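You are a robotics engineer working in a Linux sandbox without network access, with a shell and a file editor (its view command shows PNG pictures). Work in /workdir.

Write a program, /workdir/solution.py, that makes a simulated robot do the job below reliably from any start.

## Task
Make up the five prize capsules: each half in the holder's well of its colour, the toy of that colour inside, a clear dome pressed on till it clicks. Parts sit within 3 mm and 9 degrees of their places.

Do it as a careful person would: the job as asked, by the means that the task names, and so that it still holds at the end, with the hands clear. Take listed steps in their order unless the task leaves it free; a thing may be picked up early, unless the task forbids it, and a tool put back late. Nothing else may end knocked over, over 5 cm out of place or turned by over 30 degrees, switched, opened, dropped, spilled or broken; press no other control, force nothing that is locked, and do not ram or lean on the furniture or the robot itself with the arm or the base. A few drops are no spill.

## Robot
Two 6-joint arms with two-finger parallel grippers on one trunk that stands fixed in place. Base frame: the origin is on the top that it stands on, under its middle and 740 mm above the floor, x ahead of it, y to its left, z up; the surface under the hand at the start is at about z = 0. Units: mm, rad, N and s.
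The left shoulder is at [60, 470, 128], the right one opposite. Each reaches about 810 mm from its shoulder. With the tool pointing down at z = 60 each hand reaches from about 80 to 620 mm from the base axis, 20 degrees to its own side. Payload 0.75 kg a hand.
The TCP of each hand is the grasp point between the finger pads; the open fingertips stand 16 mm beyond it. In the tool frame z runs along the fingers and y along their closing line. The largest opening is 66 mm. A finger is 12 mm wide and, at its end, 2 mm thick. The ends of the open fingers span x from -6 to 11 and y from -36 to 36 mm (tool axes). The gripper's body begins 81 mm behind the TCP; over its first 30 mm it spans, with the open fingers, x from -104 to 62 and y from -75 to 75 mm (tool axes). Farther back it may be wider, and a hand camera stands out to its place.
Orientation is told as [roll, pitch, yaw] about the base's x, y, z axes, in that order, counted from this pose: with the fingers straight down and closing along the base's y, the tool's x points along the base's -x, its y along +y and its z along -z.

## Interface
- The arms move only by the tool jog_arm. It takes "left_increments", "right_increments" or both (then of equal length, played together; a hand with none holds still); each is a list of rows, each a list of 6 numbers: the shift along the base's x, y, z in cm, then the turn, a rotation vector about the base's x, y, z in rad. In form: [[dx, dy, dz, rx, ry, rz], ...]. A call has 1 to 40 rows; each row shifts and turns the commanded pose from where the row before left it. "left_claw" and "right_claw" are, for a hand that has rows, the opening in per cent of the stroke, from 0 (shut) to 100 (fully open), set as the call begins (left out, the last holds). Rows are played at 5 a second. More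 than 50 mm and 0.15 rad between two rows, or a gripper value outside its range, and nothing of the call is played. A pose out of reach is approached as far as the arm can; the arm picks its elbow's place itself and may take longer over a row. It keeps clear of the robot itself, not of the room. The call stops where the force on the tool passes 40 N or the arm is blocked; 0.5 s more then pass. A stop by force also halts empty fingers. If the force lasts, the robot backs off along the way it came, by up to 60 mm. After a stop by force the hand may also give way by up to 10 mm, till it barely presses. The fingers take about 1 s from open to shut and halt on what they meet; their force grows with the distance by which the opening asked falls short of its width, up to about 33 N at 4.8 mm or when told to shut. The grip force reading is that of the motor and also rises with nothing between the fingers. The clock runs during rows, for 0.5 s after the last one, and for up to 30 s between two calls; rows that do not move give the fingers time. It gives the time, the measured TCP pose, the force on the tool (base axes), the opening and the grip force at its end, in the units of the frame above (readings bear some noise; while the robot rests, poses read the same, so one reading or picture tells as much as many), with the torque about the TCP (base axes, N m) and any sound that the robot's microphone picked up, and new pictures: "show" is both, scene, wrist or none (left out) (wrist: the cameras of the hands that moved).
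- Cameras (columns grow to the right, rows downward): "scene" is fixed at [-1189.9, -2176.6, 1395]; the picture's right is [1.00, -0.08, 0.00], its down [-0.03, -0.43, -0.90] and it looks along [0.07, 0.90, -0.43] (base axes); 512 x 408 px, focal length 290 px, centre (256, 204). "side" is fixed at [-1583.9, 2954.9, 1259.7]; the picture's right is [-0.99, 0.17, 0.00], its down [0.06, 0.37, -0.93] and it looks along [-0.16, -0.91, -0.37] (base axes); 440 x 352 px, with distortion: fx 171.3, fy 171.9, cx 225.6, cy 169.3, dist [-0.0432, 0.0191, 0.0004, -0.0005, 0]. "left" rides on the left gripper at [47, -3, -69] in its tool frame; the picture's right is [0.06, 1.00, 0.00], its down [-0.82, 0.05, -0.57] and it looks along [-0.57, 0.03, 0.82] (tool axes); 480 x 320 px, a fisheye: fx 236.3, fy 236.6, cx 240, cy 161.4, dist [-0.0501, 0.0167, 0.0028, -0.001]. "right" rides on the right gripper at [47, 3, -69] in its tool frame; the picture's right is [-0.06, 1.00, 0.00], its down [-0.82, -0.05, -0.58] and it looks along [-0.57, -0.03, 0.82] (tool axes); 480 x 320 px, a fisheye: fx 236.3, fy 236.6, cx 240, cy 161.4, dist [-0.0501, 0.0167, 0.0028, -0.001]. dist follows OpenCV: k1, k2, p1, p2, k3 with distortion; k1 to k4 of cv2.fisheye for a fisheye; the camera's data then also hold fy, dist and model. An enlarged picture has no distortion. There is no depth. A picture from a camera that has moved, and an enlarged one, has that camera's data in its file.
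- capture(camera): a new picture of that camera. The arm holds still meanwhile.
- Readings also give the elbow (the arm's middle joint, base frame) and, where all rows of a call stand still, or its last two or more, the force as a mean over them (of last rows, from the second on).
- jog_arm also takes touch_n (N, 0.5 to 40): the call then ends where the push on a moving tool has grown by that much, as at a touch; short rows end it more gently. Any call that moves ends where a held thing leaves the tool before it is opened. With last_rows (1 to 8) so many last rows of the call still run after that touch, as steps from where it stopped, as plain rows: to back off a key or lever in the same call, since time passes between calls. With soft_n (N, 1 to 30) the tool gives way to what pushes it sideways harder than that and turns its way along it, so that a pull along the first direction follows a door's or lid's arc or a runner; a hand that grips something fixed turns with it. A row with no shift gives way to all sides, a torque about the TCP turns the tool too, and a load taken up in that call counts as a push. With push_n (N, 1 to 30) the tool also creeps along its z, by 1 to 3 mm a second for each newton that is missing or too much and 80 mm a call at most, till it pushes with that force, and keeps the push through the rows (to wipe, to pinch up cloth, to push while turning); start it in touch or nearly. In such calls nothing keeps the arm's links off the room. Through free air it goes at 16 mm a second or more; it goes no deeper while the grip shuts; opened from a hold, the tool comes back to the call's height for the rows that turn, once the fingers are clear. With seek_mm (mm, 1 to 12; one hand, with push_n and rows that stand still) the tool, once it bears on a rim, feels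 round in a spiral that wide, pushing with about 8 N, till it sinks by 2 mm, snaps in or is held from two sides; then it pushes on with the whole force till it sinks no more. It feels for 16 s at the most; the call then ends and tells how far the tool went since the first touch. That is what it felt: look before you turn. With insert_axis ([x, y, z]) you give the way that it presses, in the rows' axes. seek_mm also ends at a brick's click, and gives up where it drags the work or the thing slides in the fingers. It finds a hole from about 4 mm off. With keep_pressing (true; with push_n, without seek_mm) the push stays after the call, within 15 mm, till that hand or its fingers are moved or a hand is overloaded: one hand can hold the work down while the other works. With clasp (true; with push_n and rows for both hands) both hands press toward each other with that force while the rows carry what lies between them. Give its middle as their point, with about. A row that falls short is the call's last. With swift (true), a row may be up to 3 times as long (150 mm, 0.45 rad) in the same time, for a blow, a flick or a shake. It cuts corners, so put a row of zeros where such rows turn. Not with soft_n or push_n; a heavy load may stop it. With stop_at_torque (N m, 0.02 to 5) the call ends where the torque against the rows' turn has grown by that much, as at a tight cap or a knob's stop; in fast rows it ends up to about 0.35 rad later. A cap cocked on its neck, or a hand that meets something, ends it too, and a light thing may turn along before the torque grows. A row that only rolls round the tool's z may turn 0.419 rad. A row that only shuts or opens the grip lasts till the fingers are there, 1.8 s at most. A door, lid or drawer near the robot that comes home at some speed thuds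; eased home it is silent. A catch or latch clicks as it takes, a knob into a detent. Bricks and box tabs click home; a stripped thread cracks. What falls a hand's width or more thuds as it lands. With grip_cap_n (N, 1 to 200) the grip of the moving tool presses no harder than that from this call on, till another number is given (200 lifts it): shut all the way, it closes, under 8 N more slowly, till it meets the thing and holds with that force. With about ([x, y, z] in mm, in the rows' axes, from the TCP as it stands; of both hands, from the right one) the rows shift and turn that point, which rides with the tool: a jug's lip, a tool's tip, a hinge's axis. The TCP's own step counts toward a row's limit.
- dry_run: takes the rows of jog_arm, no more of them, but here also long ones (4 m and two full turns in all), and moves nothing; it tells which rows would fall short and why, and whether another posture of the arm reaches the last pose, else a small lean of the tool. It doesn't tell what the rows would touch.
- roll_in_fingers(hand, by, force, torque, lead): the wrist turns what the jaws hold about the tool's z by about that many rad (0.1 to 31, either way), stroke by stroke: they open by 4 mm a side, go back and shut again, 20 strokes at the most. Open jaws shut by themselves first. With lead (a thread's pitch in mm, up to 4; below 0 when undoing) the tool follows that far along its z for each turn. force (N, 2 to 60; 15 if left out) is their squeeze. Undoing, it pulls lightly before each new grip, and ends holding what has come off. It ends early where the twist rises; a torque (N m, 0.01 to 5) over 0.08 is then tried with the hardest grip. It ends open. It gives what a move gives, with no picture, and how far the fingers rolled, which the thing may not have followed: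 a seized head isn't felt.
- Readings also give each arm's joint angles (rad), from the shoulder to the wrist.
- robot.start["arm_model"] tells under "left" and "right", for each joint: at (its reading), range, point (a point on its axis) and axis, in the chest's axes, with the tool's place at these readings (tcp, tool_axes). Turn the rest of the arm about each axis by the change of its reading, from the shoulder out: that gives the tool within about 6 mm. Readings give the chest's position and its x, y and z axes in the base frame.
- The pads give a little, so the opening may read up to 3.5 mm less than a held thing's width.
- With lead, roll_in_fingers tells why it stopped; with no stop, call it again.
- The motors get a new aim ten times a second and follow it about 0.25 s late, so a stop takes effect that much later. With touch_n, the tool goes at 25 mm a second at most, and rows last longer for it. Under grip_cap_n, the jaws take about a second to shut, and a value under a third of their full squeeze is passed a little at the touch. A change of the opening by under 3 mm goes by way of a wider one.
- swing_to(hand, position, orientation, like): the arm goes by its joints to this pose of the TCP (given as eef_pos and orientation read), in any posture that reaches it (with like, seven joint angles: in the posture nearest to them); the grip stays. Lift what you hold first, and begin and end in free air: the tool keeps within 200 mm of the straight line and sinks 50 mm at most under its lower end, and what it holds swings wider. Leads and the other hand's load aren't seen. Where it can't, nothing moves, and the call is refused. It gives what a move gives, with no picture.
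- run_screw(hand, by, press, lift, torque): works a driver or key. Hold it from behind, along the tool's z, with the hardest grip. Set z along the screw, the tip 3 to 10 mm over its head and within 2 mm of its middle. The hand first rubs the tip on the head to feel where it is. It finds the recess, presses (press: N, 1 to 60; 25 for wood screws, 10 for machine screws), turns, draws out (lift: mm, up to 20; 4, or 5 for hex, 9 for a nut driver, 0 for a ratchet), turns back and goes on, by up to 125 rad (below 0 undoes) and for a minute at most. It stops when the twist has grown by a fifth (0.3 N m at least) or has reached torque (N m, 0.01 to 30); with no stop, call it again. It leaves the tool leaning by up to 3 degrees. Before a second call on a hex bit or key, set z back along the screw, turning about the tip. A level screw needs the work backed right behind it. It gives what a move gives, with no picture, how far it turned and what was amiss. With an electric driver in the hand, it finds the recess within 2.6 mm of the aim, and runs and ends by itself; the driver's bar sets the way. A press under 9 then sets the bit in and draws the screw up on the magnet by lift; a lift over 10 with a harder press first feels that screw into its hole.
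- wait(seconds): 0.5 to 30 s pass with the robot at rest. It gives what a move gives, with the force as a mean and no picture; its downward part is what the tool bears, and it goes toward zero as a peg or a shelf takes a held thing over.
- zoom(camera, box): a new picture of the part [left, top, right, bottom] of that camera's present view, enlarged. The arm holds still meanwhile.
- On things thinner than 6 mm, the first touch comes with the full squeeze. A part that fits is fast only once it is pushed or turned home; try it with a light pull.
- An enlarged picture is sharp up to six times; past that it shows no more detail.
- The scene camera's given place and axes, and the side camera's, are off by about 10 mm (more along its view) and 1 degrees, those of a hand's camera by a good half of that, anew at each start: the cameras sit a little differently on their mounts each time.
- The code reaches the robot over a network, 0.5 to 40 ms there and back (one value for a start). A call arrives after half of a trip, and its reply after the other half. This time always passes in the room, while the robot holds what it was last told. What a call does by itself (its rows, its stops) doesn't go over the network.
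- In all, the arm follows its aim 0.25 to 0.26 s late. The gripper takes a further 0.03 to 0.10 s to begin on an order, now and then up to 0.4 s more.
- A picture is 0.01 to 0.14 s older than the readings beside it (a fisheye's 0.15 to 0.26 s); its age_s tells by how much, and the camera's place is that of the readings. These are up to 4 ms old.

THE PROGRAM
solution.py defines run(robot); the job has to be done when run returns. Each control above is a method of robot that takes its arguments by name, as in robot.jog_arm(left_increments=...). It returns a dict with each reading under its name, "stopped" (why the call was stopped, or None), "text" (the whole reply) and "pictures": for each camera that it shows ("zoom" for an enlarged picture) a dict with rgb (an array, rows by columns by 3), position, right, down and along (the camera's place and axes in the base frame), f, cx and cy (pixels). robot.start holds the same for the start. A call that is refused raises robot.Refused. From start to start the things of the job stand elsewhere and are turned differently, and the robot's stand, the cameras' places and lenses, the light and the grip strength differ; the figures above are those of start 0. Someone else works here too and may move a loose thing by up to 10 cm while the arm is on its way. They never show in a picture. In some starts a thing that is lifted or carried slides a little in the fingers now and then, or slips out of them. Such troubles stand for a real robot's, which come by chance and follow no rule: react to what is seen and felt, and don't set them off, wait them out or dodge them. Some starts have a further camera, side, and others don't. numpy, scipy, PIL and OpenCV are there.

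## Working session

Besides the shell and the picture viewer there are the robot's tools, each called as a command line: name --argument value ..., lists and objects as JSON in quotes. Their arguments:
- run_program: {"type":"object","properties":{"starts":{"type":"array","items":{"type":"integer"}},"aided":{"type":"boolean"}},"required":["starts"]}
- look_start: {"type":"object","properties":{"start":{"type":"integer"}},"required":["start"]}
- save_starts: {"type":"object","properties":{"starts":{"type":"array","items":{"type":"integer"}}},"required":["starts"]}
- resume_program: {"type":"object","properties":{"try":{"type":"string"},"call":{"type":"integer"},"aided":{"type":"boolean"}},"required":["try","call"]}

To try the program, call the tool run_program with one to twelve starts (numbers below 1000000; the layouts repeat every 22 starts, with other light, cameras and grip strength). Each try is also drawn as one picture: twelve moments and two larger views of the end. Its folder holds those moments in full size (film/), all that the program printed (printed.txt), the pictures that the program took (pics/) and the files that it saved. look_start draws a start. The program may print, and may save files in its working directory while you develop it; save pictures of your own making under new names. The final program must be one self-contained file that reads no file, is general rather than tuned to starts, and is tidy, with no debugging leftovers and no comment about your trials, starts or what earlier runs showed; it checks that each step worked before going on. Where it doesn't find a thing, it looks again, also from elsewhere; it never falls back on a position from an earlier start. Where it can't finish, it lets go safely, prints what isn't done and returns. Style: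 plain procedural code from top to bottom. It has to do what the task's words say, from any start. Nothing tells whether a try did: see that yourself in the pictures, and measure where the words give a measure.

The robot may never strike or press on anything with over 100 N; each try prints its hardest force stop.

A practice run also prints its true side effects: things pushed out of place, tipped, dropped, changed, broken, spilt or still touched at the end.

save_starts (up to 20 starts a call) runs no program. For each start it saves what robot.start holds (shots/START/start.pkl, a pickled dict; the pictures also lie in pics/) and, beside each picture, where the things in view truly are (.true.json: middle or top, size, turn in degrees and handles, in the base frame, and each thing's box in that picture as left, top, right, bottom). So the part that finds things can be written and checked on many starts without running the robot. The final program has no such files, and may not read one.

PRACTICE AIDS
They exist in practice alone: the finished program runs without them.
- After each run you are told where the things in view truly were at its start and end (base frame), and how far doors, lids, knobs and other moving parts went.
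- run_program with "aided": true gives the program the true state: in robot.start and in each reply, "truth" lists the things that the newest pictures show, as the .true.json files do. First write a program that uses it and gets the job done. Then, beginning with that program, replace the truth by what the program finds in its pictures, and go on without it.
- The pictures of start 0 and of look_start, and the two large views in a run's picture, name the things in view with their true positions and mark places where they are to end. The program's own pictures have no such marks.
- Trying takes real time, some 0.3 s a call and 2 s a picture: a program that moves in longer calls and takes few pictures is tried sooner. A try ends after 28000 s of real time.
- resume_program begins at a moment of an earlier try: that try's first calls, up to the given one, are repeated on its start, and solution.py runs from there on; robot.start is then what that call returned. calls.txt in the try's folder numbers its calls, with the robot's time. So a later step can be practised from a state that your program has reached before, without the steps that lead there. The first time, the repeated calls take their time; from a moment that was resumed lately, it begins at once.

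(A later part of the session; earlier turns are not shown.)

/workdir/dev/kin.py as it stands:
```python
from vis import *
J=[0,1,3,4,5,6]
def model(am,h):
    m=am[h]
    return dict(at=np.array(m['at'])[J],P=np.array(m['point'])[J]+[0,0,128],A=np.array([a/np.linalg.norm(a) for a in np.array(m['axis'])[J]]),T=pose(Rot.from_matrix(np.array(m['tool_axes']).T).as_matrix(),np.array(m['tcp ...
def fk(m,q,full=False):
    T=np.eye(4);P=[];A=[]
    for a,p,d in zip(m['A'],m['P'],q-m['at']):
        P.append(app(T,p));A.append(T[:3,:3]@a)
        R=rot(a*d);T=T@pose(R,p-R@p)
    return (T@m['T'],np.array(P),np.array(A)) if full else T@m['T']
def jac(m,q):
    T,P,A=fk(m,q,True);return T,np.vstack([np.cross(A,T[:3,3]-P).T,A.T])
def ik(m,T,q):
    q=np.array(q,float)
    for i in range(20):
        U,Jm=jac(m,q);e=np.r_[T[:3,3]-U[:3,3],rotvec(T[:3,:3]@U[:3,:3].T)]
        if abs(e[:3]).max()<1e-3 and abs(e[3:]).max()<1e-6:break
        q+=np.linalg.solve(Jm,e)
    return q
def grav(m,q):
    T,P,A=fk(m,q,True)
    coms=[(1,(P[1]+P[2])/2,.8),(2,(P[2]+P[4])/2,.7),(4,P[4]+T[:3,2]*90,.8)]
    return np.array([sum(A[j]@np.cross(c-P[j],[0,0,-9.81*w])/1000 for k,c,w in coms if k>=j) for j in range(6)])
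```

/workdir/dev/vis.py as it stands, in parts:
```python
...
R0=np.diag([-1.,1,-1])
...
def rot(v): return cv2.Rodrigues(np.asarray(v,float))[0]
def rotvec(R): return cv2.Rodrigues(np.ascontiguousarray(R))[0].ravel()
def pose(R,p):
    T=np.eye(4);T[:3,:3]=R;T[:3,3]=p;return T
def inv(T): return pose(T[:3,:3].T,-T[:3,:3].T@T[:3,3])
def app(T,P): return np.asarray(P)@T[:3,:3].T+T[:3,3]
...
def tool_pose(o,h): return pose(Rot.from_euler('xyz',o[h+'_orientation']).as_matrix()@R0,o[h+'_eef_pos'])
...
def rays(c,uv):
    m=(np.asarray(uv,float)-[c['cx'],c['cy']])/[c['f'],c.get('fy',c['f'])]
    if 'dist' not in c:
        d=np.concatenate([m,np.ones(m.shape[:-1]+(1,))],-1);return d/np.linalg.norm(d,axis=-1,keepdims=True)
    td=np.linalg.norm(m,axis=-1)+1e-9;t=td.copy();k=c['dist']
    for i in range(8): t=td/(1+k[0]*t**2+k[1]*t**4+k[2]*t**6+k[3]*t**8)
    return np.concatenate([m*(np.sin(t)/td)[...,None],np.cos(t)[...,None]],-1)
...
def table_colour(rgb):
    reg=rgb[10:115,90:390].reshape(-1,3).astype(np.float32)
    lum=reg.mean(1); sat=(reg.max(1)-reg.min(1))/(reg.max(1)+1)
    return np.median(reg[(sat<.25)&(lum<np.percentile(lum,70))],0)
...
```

View /workdir/v/a.png

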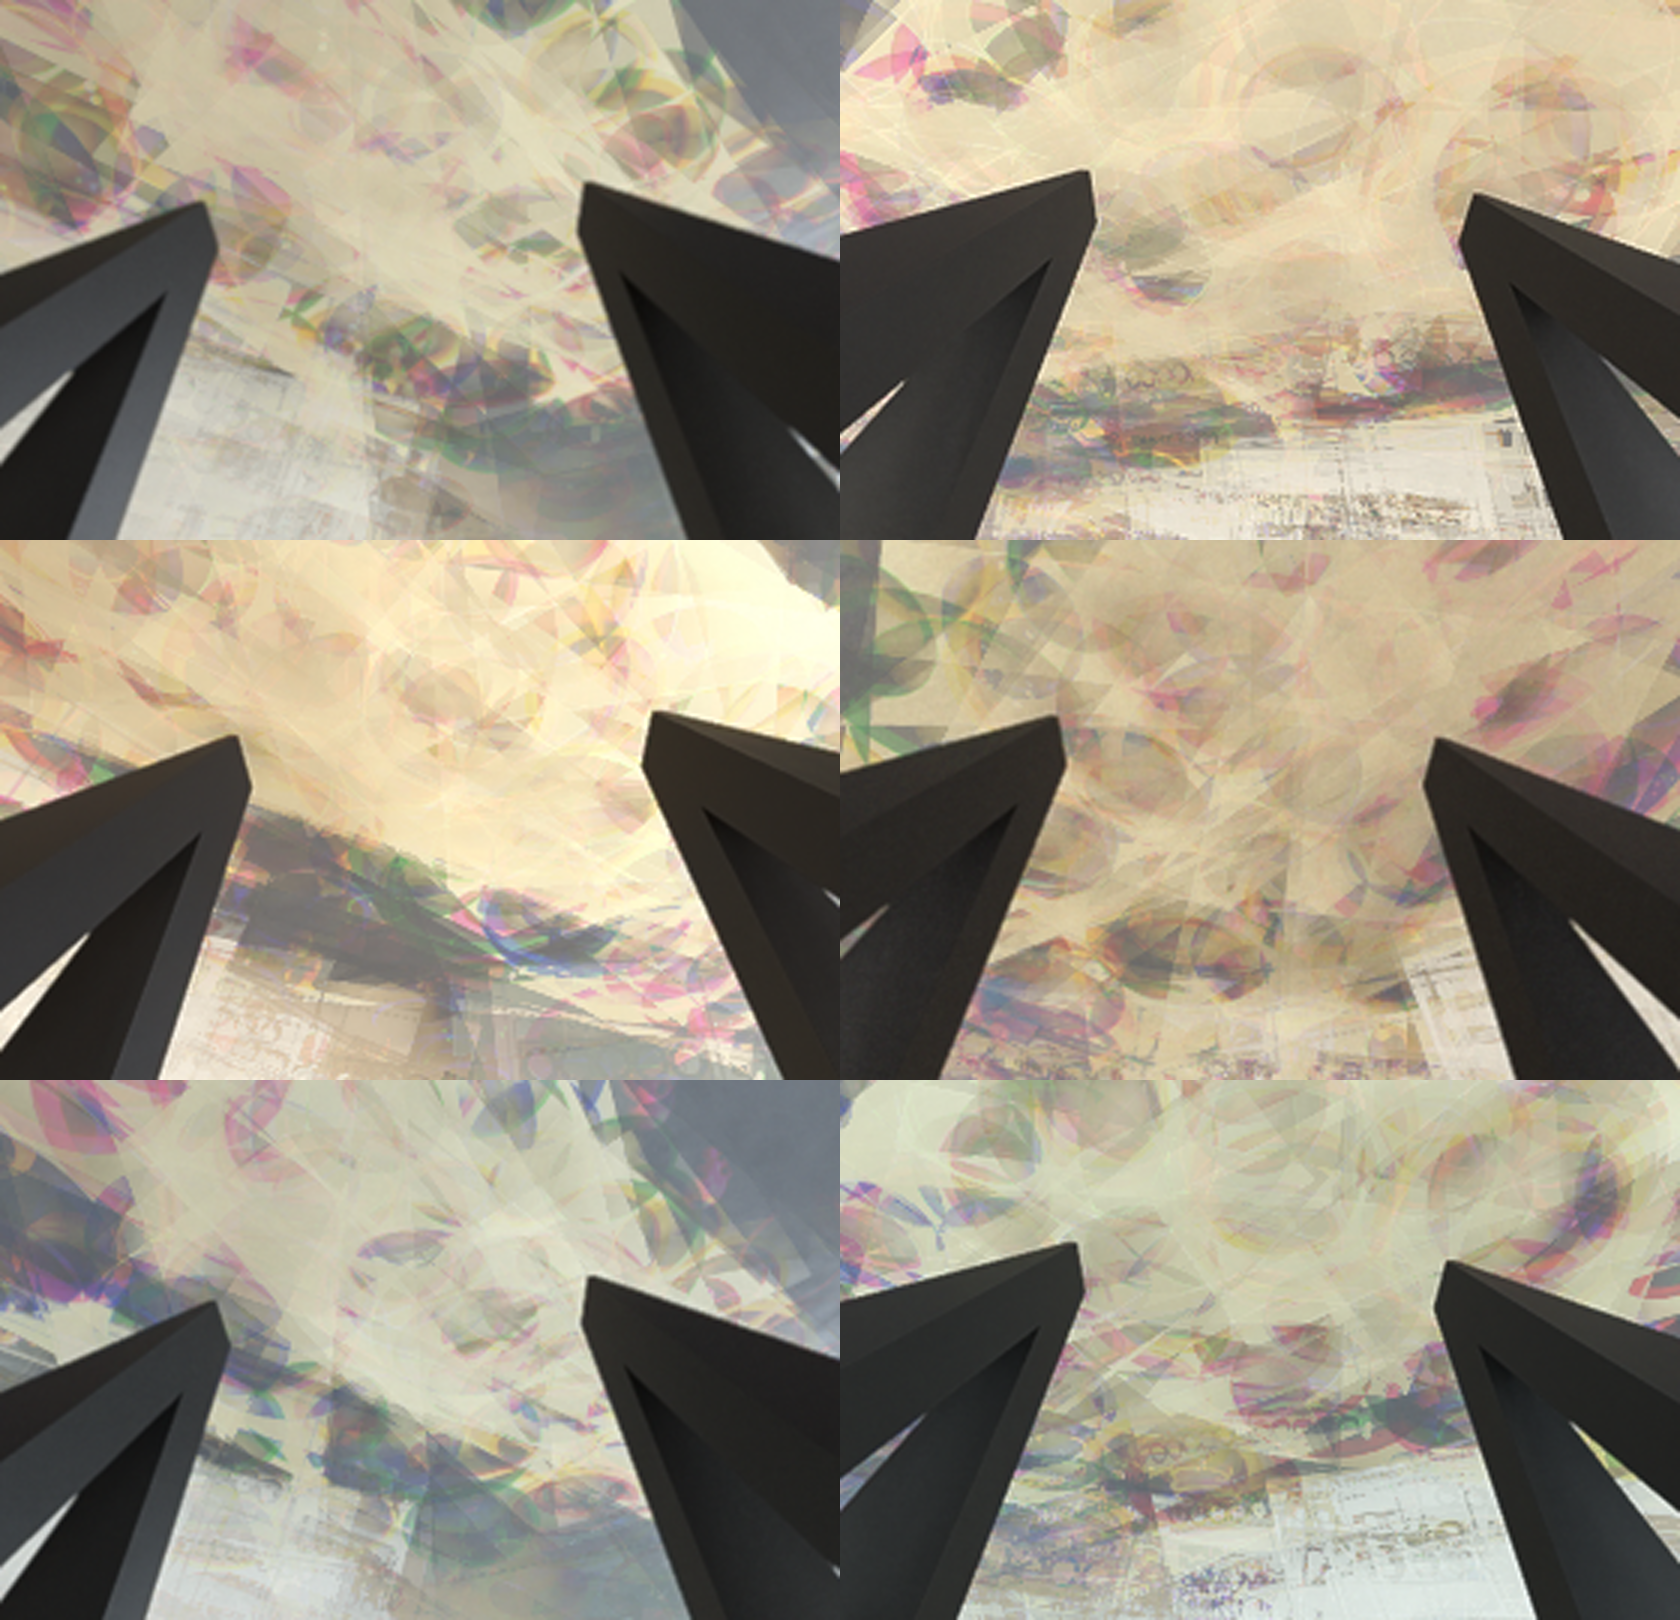

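View /workdir/v/b.png

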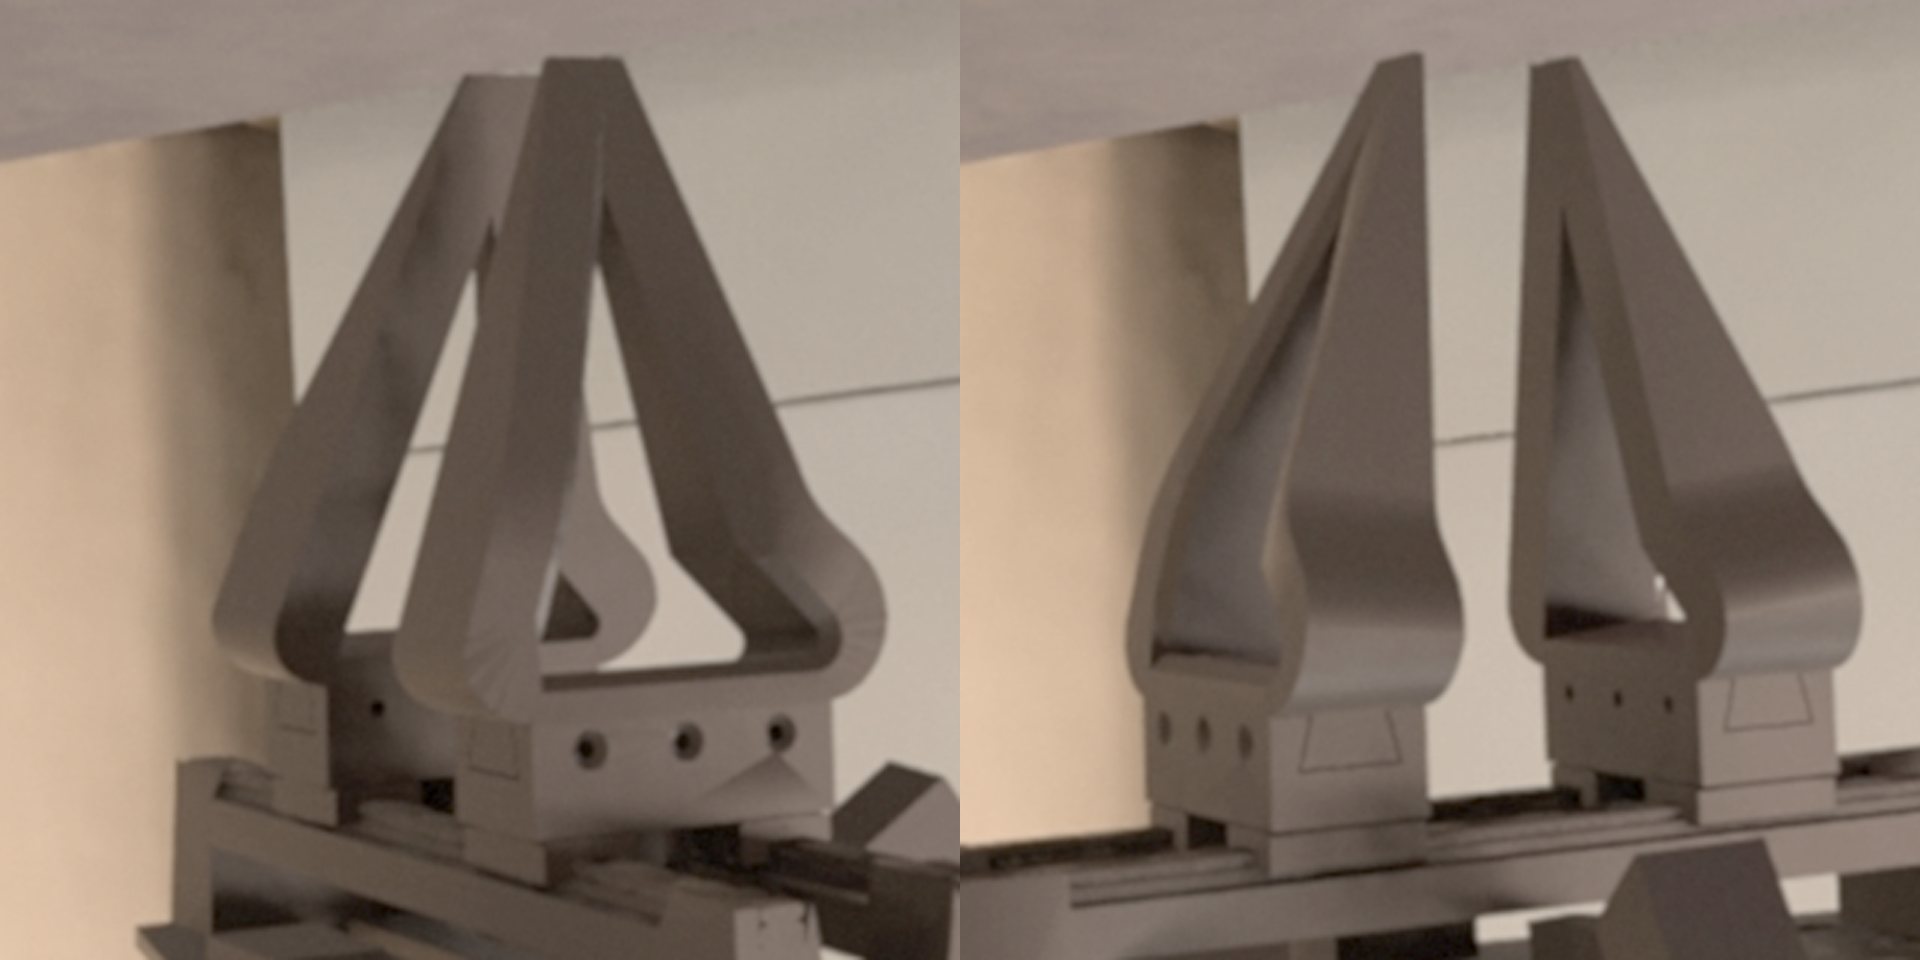

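```bash
cd /workdir/dev; cat > fin2.py <<'E'
from hfit import *
from kin import *
np.set_printoptions(precision=2,suppress=True,linewidth=200)
pts={0:[(205,203),(219,249),(118,538),(0,274),(584,183),(577,232),(690,538),(838,258)],
1:[(1088,171),(1097,221),(975,538),(842,234),(1475,194),(1458,242),(1563,538),(1678,259)],
2:[(237,736),(251,788),(160,1078),(0,818),(654,711),(642,765),(782,1078),(838,751)],
3:[(1058,716),(1067,763),(941,1078),(842,771),(1437,738),(1423,784),(1517,1078),(1678,826)],
4:[(216,1301),(231,1346),(146,1618),(0,1396),(589,1276),(581,1323),(691,1618),(838,1358)],
5:[(1076,1243),(1085,1291),(957,1618),(842,1299),(1448,1261),(1434,1308),(1540,1618),(1678,1339)]}
k=0
for run in ['005_start0','005_start5','005_start13']:
    V,am=pickle.load(open(f'/workdir/dev/{run}.fit','rb'))
    for h in('right','left'):
        m=model(am,h);W=[v for v in V if v['h']==h and v['name'] and v['ok'].sum()>200]
        for v in W:
            v['Tr']=tool_pose(v['st'],h);q=np.array(v['st'][h+'_joint angles'])[J];v['q']=ik(m,v['Tr'],q)
            v['X']=inv(v['Tr'])@v['C'];v['g']=grav(m,v['q'])
        X0=W[0]['X']
        for const in(0,1):
          def cam(x,v): return fk(m,v['q']+x[:6]+x[15:21]*v['g'])@pose(rot(x[6:9]),x[9:12])@(X0 if const else v['X'])
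          def Hw(x,v): return v['Hw']@pose(rot([0,0,x[12]]),[x[13],x[14],0])
          sig=np.r_[[.1]*6,[.02]*3,[5]*3,.006,.3,.3,[.005]*6]
          def res(x):
            out=[x/sig]
            for v in W:
                D=inv(v['T'])@inv(cam(x,v))@Hw(x,v)
                mid=app(inv(v['T'])@inv(v['X']),[0,0,0]);mid[2]=27
                out.append(np.r_[(app(D,mid)-mid)/.5,rotvec(D[:3,:3])/.004])
            return np.concatenate(out)
          s=least_squares(res,np.zeros(21),x_scale=sig,loss='soft_l1');x=s.x;print(const,s.cost,x[15:21]*57.3)
        X=pose(rot(x[6:9]),x[9:12])@X0
        uv=(np.array(pts[k])-[840*(k%2),540*(k//2)]+.5)/3-.5+[100,150];k+=1
        d=rays(W[0]['c'],uv)@X[:3,:3].T
        y=np.array([-33]*4+[33]*4);P=X[:3,3]+d*((y-X[1,3])/d[:,1])[:,None]
        print(run,h,X[:3,3],P[[0,1,2,4,5,6]][:,[0,2]].tolist().__repr__()[:0],*P[[0,1,2,4,5,6]][:,[0,2]])
E
python3 fin2.py
```

```text
0 54.704954739755884 [-0.    0.03 -0.08  0.12 -0.29  0.  ]
1 56.03831936202366 [ 0.    0.02 -0.05  0.09 -0.23  0.  ]
005_start0 right [ 50.61   7.62 -71.57]  [ 7.58 15.69] [-1.88 15.27] [-11.35 -35.57] [ 8.93 11.99] [-0.94 12.57] [ -7.34 -40.49]
0 23.412246427716024 [ 0.    0.13 -0.11  0.11 -0.07  0.  ]
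1 21.94062892406886 [ 0.    0.11 -0.1   0.11 -0.04  0.  ]
005_start0 left [ 47.32  -4.74 -71.32]  [ 6.47 17.44] [-4.29 18.92] [-12.56 -38.44] [ 8.96 11.82] [-0.85 12.57] [-10.17 -37.12]
0 12.960919514858178 [-0.   -0.03 -0.16  0.02 -0.22  0.  ]
1 14.090042571287054 [-0.   -0.04 -0.14  0.03 -0.21  0.  ]
005_start5 right [ 44.63  -1.94 -65.29]  [ 7.95 13.22] [-1.58 13.  ] [ -9.52 -33.19] [ 7.27 15.02] [-2.75 15.56] [-13.06 -33.69]
0 12.668577297792954 [-0.   -0.01 -0.16  0.03 -0.14  0.  ]
1 14.475128489082051 [-0.   -0.   -0.17  0.04 -0.08  0.  ]
005_start5 left [ 50.49  -1.06 -72.38]  [ 8.62 14.26] [-0.9  14.74] [-10.16 -39.55] [ 8.18 14.06] [-1.78 14.74] [ -9.99 -37.84]
0 51.40295474644578 [-0.    0.04 -0.09  0.15 -0.1   0.  ]
1 51.56302308878013 [-0.    0.03 -0.14  0.14 -0.05  0.  ]
005_start13 right [ 54.11   5.21 -70.44]  [ 7.75 15.67] [-2.2  15.91] [-10.6  -32.93] [ 8.96 14.09] [-1.24 15.09] [ -8.29 -37.48]
0 21.49541832397616 [ 0.    0.02 -0.04  0.13  0.01  0.  ]
1 27.29129323737334 [ 0.    0.03 -0.06  0.08  0.03  0.  ]
005_start13 left [ 49.52  -2.18 -74.98]  [ 7.63 16.46] [-2.72 17.62] [-12.37 -41.88] [ 9.82 13.15] [ 0.12 13.43] [ -8.27 -41.7 ]
```

```bash
cd /workdir/dev; cat > fr2.py <<'E'
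from kin import *
np.set_printoptions(precision=2,suppress=True,linewidth=200)
for run in ['005_start0','005_start5','005_start13']:
  L=pickle.load(open(f'/workdir/runs/{run}/log.pkl','rb'))
  for h in('right','left'):
    m=model(L[0]['arm_model'],h);prev=None;D=[];B=[]
    for o in L[1:]:
        if 'cmd' not in o or o['cmd'][0]!=h: continue
        q0=np.array(o[h+'_joint angles'])[J];q=ik(m,tool_pose(o,h),q0)
        qc=ik(m,pose(Rot.from_euler('xyz',o['cmd'][2]).as_matrix()@R0,o['cmd'][1]),q0)
        T,Jm=jac(m,q);F=np.array(o.get(h+'_mean force',o[h+'_wrist_force']))
        tau=-(Jm[:3].T@F/1000+Jm[3:].T@np.array(o[h+'_moment']))
        if prev is not None:
            (D if o['tag']=='small' else B).append(np.r_[(qc-q)*1e3,tau,(q-prev)*1e3])
        prev=q
    D=np.array(D);B=np.array(B)
    print(run,h)
    for j in range(6):
        k,c=np.polyfit(D[:,6+j],D[:,j],1);r=D[:,j]-k*D[:,6+j]-c
        up=D[D[:,12+j]>2,6+j];dn=D[D[:,12+j]<-2,6+j];U=B[B[:,12+j]>20,6+j];N=B[B[:,12+j]<-20,6+j]
        f=lambda a:'%5.2f+-%.2f'%(a.mean(),a.std()) if len(a) else '   -       '
        print('   j',j,'mrad/Nm %5.1f resid %.1f  slow up'%(k,r.std()),f(up),'down',f(dn),'| big up',f(U),'down',f(N))
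E
python3 fr2.py
```

```text
005_start0 right
   j 0 mrad/Nm   0.6 resid 2.5  slow up  0.11+-0.12 down  0.02+-0.29 | big up -0.01+-0.14 down -0.04+-0.07
   j 1 mrad/Nm   0.1 resid 8.2  slow up  0.12+-0.70 down    -        | big up -0.36+-0.34 down -0.15+-0.29
   j 2 mrad/Nm   3.2 resid 3.3  slow up  1.15+-0.68 down -1.39+-0.79 | big up  1.36+-0.39 down -1.51+-0.33
   j 3 mrad/Nm   0.0 resid 0.7  slow up -0.06+-0.00 down    -        | big up  0.02+-0.05 down -0.01+-0.05
   j 4 mrad/Nm  -2.4 resid 2.3  slow up -0.72+-0.63 down  0.39+-0.64 | big up -0.54+-1.08 down  0.53+-0.83
   j 5 mrad/Nm  60.8 resid 2.2  slow up  0.01+-0.02 down -0.01+-0.01 | big up -0.00+-0.03 down  0.01+-0.02
005_start0 left
   j 0 mrad/Nm  -2.3 resid 2.2  slow up  0.01+-0.20 down  0.03+-0.21 | big up  0.00+-0.10 down  0.00+-0.07
   j 1 mrad/Nm   6.4 resid 8.6  slow up  0.56+-0.46 down -0.54+-0.75 | big up -0.43+-0.24 down -0.13+-0.39
   j 2 mrad/Nm   5.5 resid 3.5  slow up  1.33+-0.49 down -1.40+-0.57 | big up  1.53+-0.21 down -1.60+-0.44
   j 3 mrad/Nm  -0.9 resid 0.6  slow up    -        down    -        | big up  0.06+-0.04 down -0.04+-0.10
   j 4 mrad/Nm  -3.4 resid 2.5  slow up -0.28+-0.48 down  0.31+-0.60 | big up -0.45+-0.77 down  0.08+-0.92
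   j 5 mrad/Nm  37.8 resid 2.2  slow up  0.01+-0.02 down -0.01+-0.01 | big up  0.00+-0.02 down  0.00+-0.02
005_start5 right
   j 0 mrad/Nm   3.7 resid 2.4  slow up  0.08+-0.20 down -0.25+-0.20 | big up  0.05+-0.21 down -0.02+-0.09
   j 1 mrad/Nm   1.8 resid 8.4  slow up  0.29+-0.91 down    -        | big up -0.71+-0.50 down -0.16+-0.46
   j 2 mrad/Nm   4.8 resid 2.8  slow up  1.37+-0.39 down -1.54+-0.88 | big up  1.53+-1.09 down -1.91+-0.49
   j 3 mrad/Nm   0.0 resid 0.5  slow up    -        down    -        | big up  0.04+-0.05 down -0.02+-0.05
   j 4 mrad/Nm  -3.7 resid 2.5  slow up -0.56+-0.71 down  0.26+-0.58 | big up -0.43+-1.20 down  0.26+-1.29
   j 5 mrad/Nm  56.8 resid 3.1  slow up  0.02+-0.02 down  0.00+-0.01 | big up  0.00+-0.02 down -0.01+-0.02
005_start5 left
   j 0 mrad/Nm   0.6 resid 2.3  slow up -0.03+-0.25 down -0.07+-0.38 | big up  0.02+-0.09 down -0.02+-0.10
   j 1 mrad/Nm  -1.0 resid 9.9  slow up -0.55+-0.34 down  0.23+-0.16 | big up -0.45+-0.58 down  0.07+-0.20
   j 2 mrad/Nm   4.7 resid 2.8  slow up  1.78+-0.39 down -1.58+-0.61 | big up  1.81+-0.39 down -2.01+-0.30
   j 3 mrad/Nm  -2.1 resid 2.1  slow up    -        down    -        | big up -0.01+-0.03 down  0.01+-0.06
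   j 4 mrad/Nm  -3.2 resid 2.1  slow up -0.62+-0.51 down  1.08+-0.45 | big up -0.10+-1.29 down  0.05+-1.33
   j 5 mrad/Nm  59.3 resid 3.3  slow up  0.02+-0.01 down -0.00+-0.01 | big up  0.01+-0.02 down -0.01+-0.01
005_start13 right
   j 0 mrad/Nm   0.8 resid 2.3  slow up  0.18+-0.33 down  0.02+-0.16 | big up -0.04+-0.15 down -0.06+-0.08
   j 1 mrad/Nm  -5.6 resid 9.8  slow up -1.17+-0.21 down -0.11+-0.93 | big up -0.43+-0.45 down -0.25+-0.33
   j 2 mrad/Nm   4.4 resid 4.2  slow up  1.75+-1.17 down -1.62+-0.73 | big up  1.49+-0.38 down -1.62+-0.63
   j 3 mrad/Nm  -0.5 resid 1.0  slow up    -        down    -        | big up  0.03+-0.06 down -0.01+-0.07
   j 4 mrad/Nm  -3.2 resid 2.5  slow up -0.66+-0.96 down  1.44+-0.88 | big up -0.65+-0.98 down  0.45+-1.05
   j 5 mrad/Nm  58.6 resid 1.7  slow up  0.02+-0.01 down -0.01+-0.02 | big up  0.00+-0.03 down  0.01+-0.03
005_start13 left
   j 0 mrad/Nm   2.6 resid 2.9  slow up -0.08+-0.15 down -0.07+-0.20 | big up  0.04+-0.12 down -0.05+-0.07
   j 1 mrad/Nm   8.3 resid 7.5  slow up  0.43+-0.38 down -0.60+-0.60 | big up -0.38+-0.16 down -0.13+-0.42
   j 2 mrad/Nm   4.1 resid 4.5  slow up  1.23+-0.57 down -0.92+-0.44 | big up  1.46+-0.23 down -1.50+-0.40
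   j 3 mrad/Nm  -2.6 resid 1.3  slow up    -        down    -        | big up  0.01+-0.05 down -0.03+-0.06
   j 4 mrad/Nm   0.6 resid 3.5  slow up  0.03+-0.29 down  0.24+-0.47 | big up -0.34+-0.83 down  0.19+-0.91
   j 5 mrad/Nm  75.5 resid 3.8  slow up  0.02+-0.02 down  0.02+-0.03 | big up -0.00+-0.02 down -0.00+-0.02
```

```bash
cd /workdir/dev; df -h /workdir | tail -1; du -sh ../runs/*; cat > /tmp/k.py <<'E'
import sys; sys.path.insert(0,'/workdir/dev')
from vis import *
for run in ['005_start0','005_start5','005_start13']:
  L=pickle.load(open(f'/workdir/runs/{run}/log.pkl','rb'))
  for h in('right','left'):
    tc=table_colour(L[0]['pictures'][h]['rgb']);o=[]
    for z in [o['pictures']['zoom'] for o in L[1:] if o.get('hand')==h]:
        n=z['rgb'][:190].astype(np.float32)/tc;sat=(n.max(2)-n.min(2))/(n.max(2)+1e-3)
        cr=(sat>.12)&(sat<.3)&(n.min(2)>1.2)
        o.append('%.2f/%.2f'%(np.median(n[(sat<.1)]),np.percentile(n[cr][:,1],80) if cr.sum() else 0))
    print(tc,*o[:14])
E
python3 /tmp/k.py
```

```text
/dev/vda        252G  1.9G   80G   3% /
19M	../runs/003_start0
28M	../runs/004_start22
123M	../runs/005_start0
123M	../runs/005_start13
126M	../runs/005_start5
[86. 88. 89.] 1.19/2.08 1.18/2.27 1.22/2.38 0.99/2.32 1.20/2.44 1.27/2.60 1.18/2.38 1.02/2.53 1.17/2.30 1.01/2.25 1.03/2.09 1.26/2.74 1.16/2.31 1.21/2.56
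[137. 137. 139.] 0.82/1.83 0.77/1.68 0.79/1.62 0.78/1.61 0.75/0.00 0.80/1.76 0.82/1.75 0.89/1.32 0.74/1.64 0.80/1.75 0.82/0.00 0.77/1.66 0.78/1.62 0.74/1.61
[117. 114. 111.] 1.00/1.89 1.06/1.79 1.10/2.14 1.14/2.23 1.15/1.78 0.92/2.02 1.13/1.96 1.01/2.14 1.13/2.21 0.89/2.11 1.07/2.18 1.03/1.92 0.97/2.14 1.03/1.96
[111. 109. 106.] 0.97/2.06 1.01/1.92 0.94/1.89 0.92/1.85 0.92/1.83 0.96/1.87 0.92/1.96 1.01/1.86 0.98/1.94 0.94/2.02 0.94/2.06 0.83/1.73 0.93/1.72 1.00/2.00
[106. 113. 119.] 0.89/1.73 1.02/1.93 0.90/1.88 0.92/1.97 0.94/1.96 0.87/1.84 0.85/1.96 0.88/1.86 0.83/1.81 0.92/1.86 1.02/2.26 0.92/1.94 0.83/1.89 0.97/1.98
[106. 115. 121.] 0.92/0.00 0.97/2.09 0.98/2.05 0.92/1.46 0.84/1.90 0.86/1.83 0.92/1.78 0.89/1.89 0.85/1.64 0.83/1.83 0.91/0.00 1.02/2.17 0.82/1.90 0.91/1.99
```

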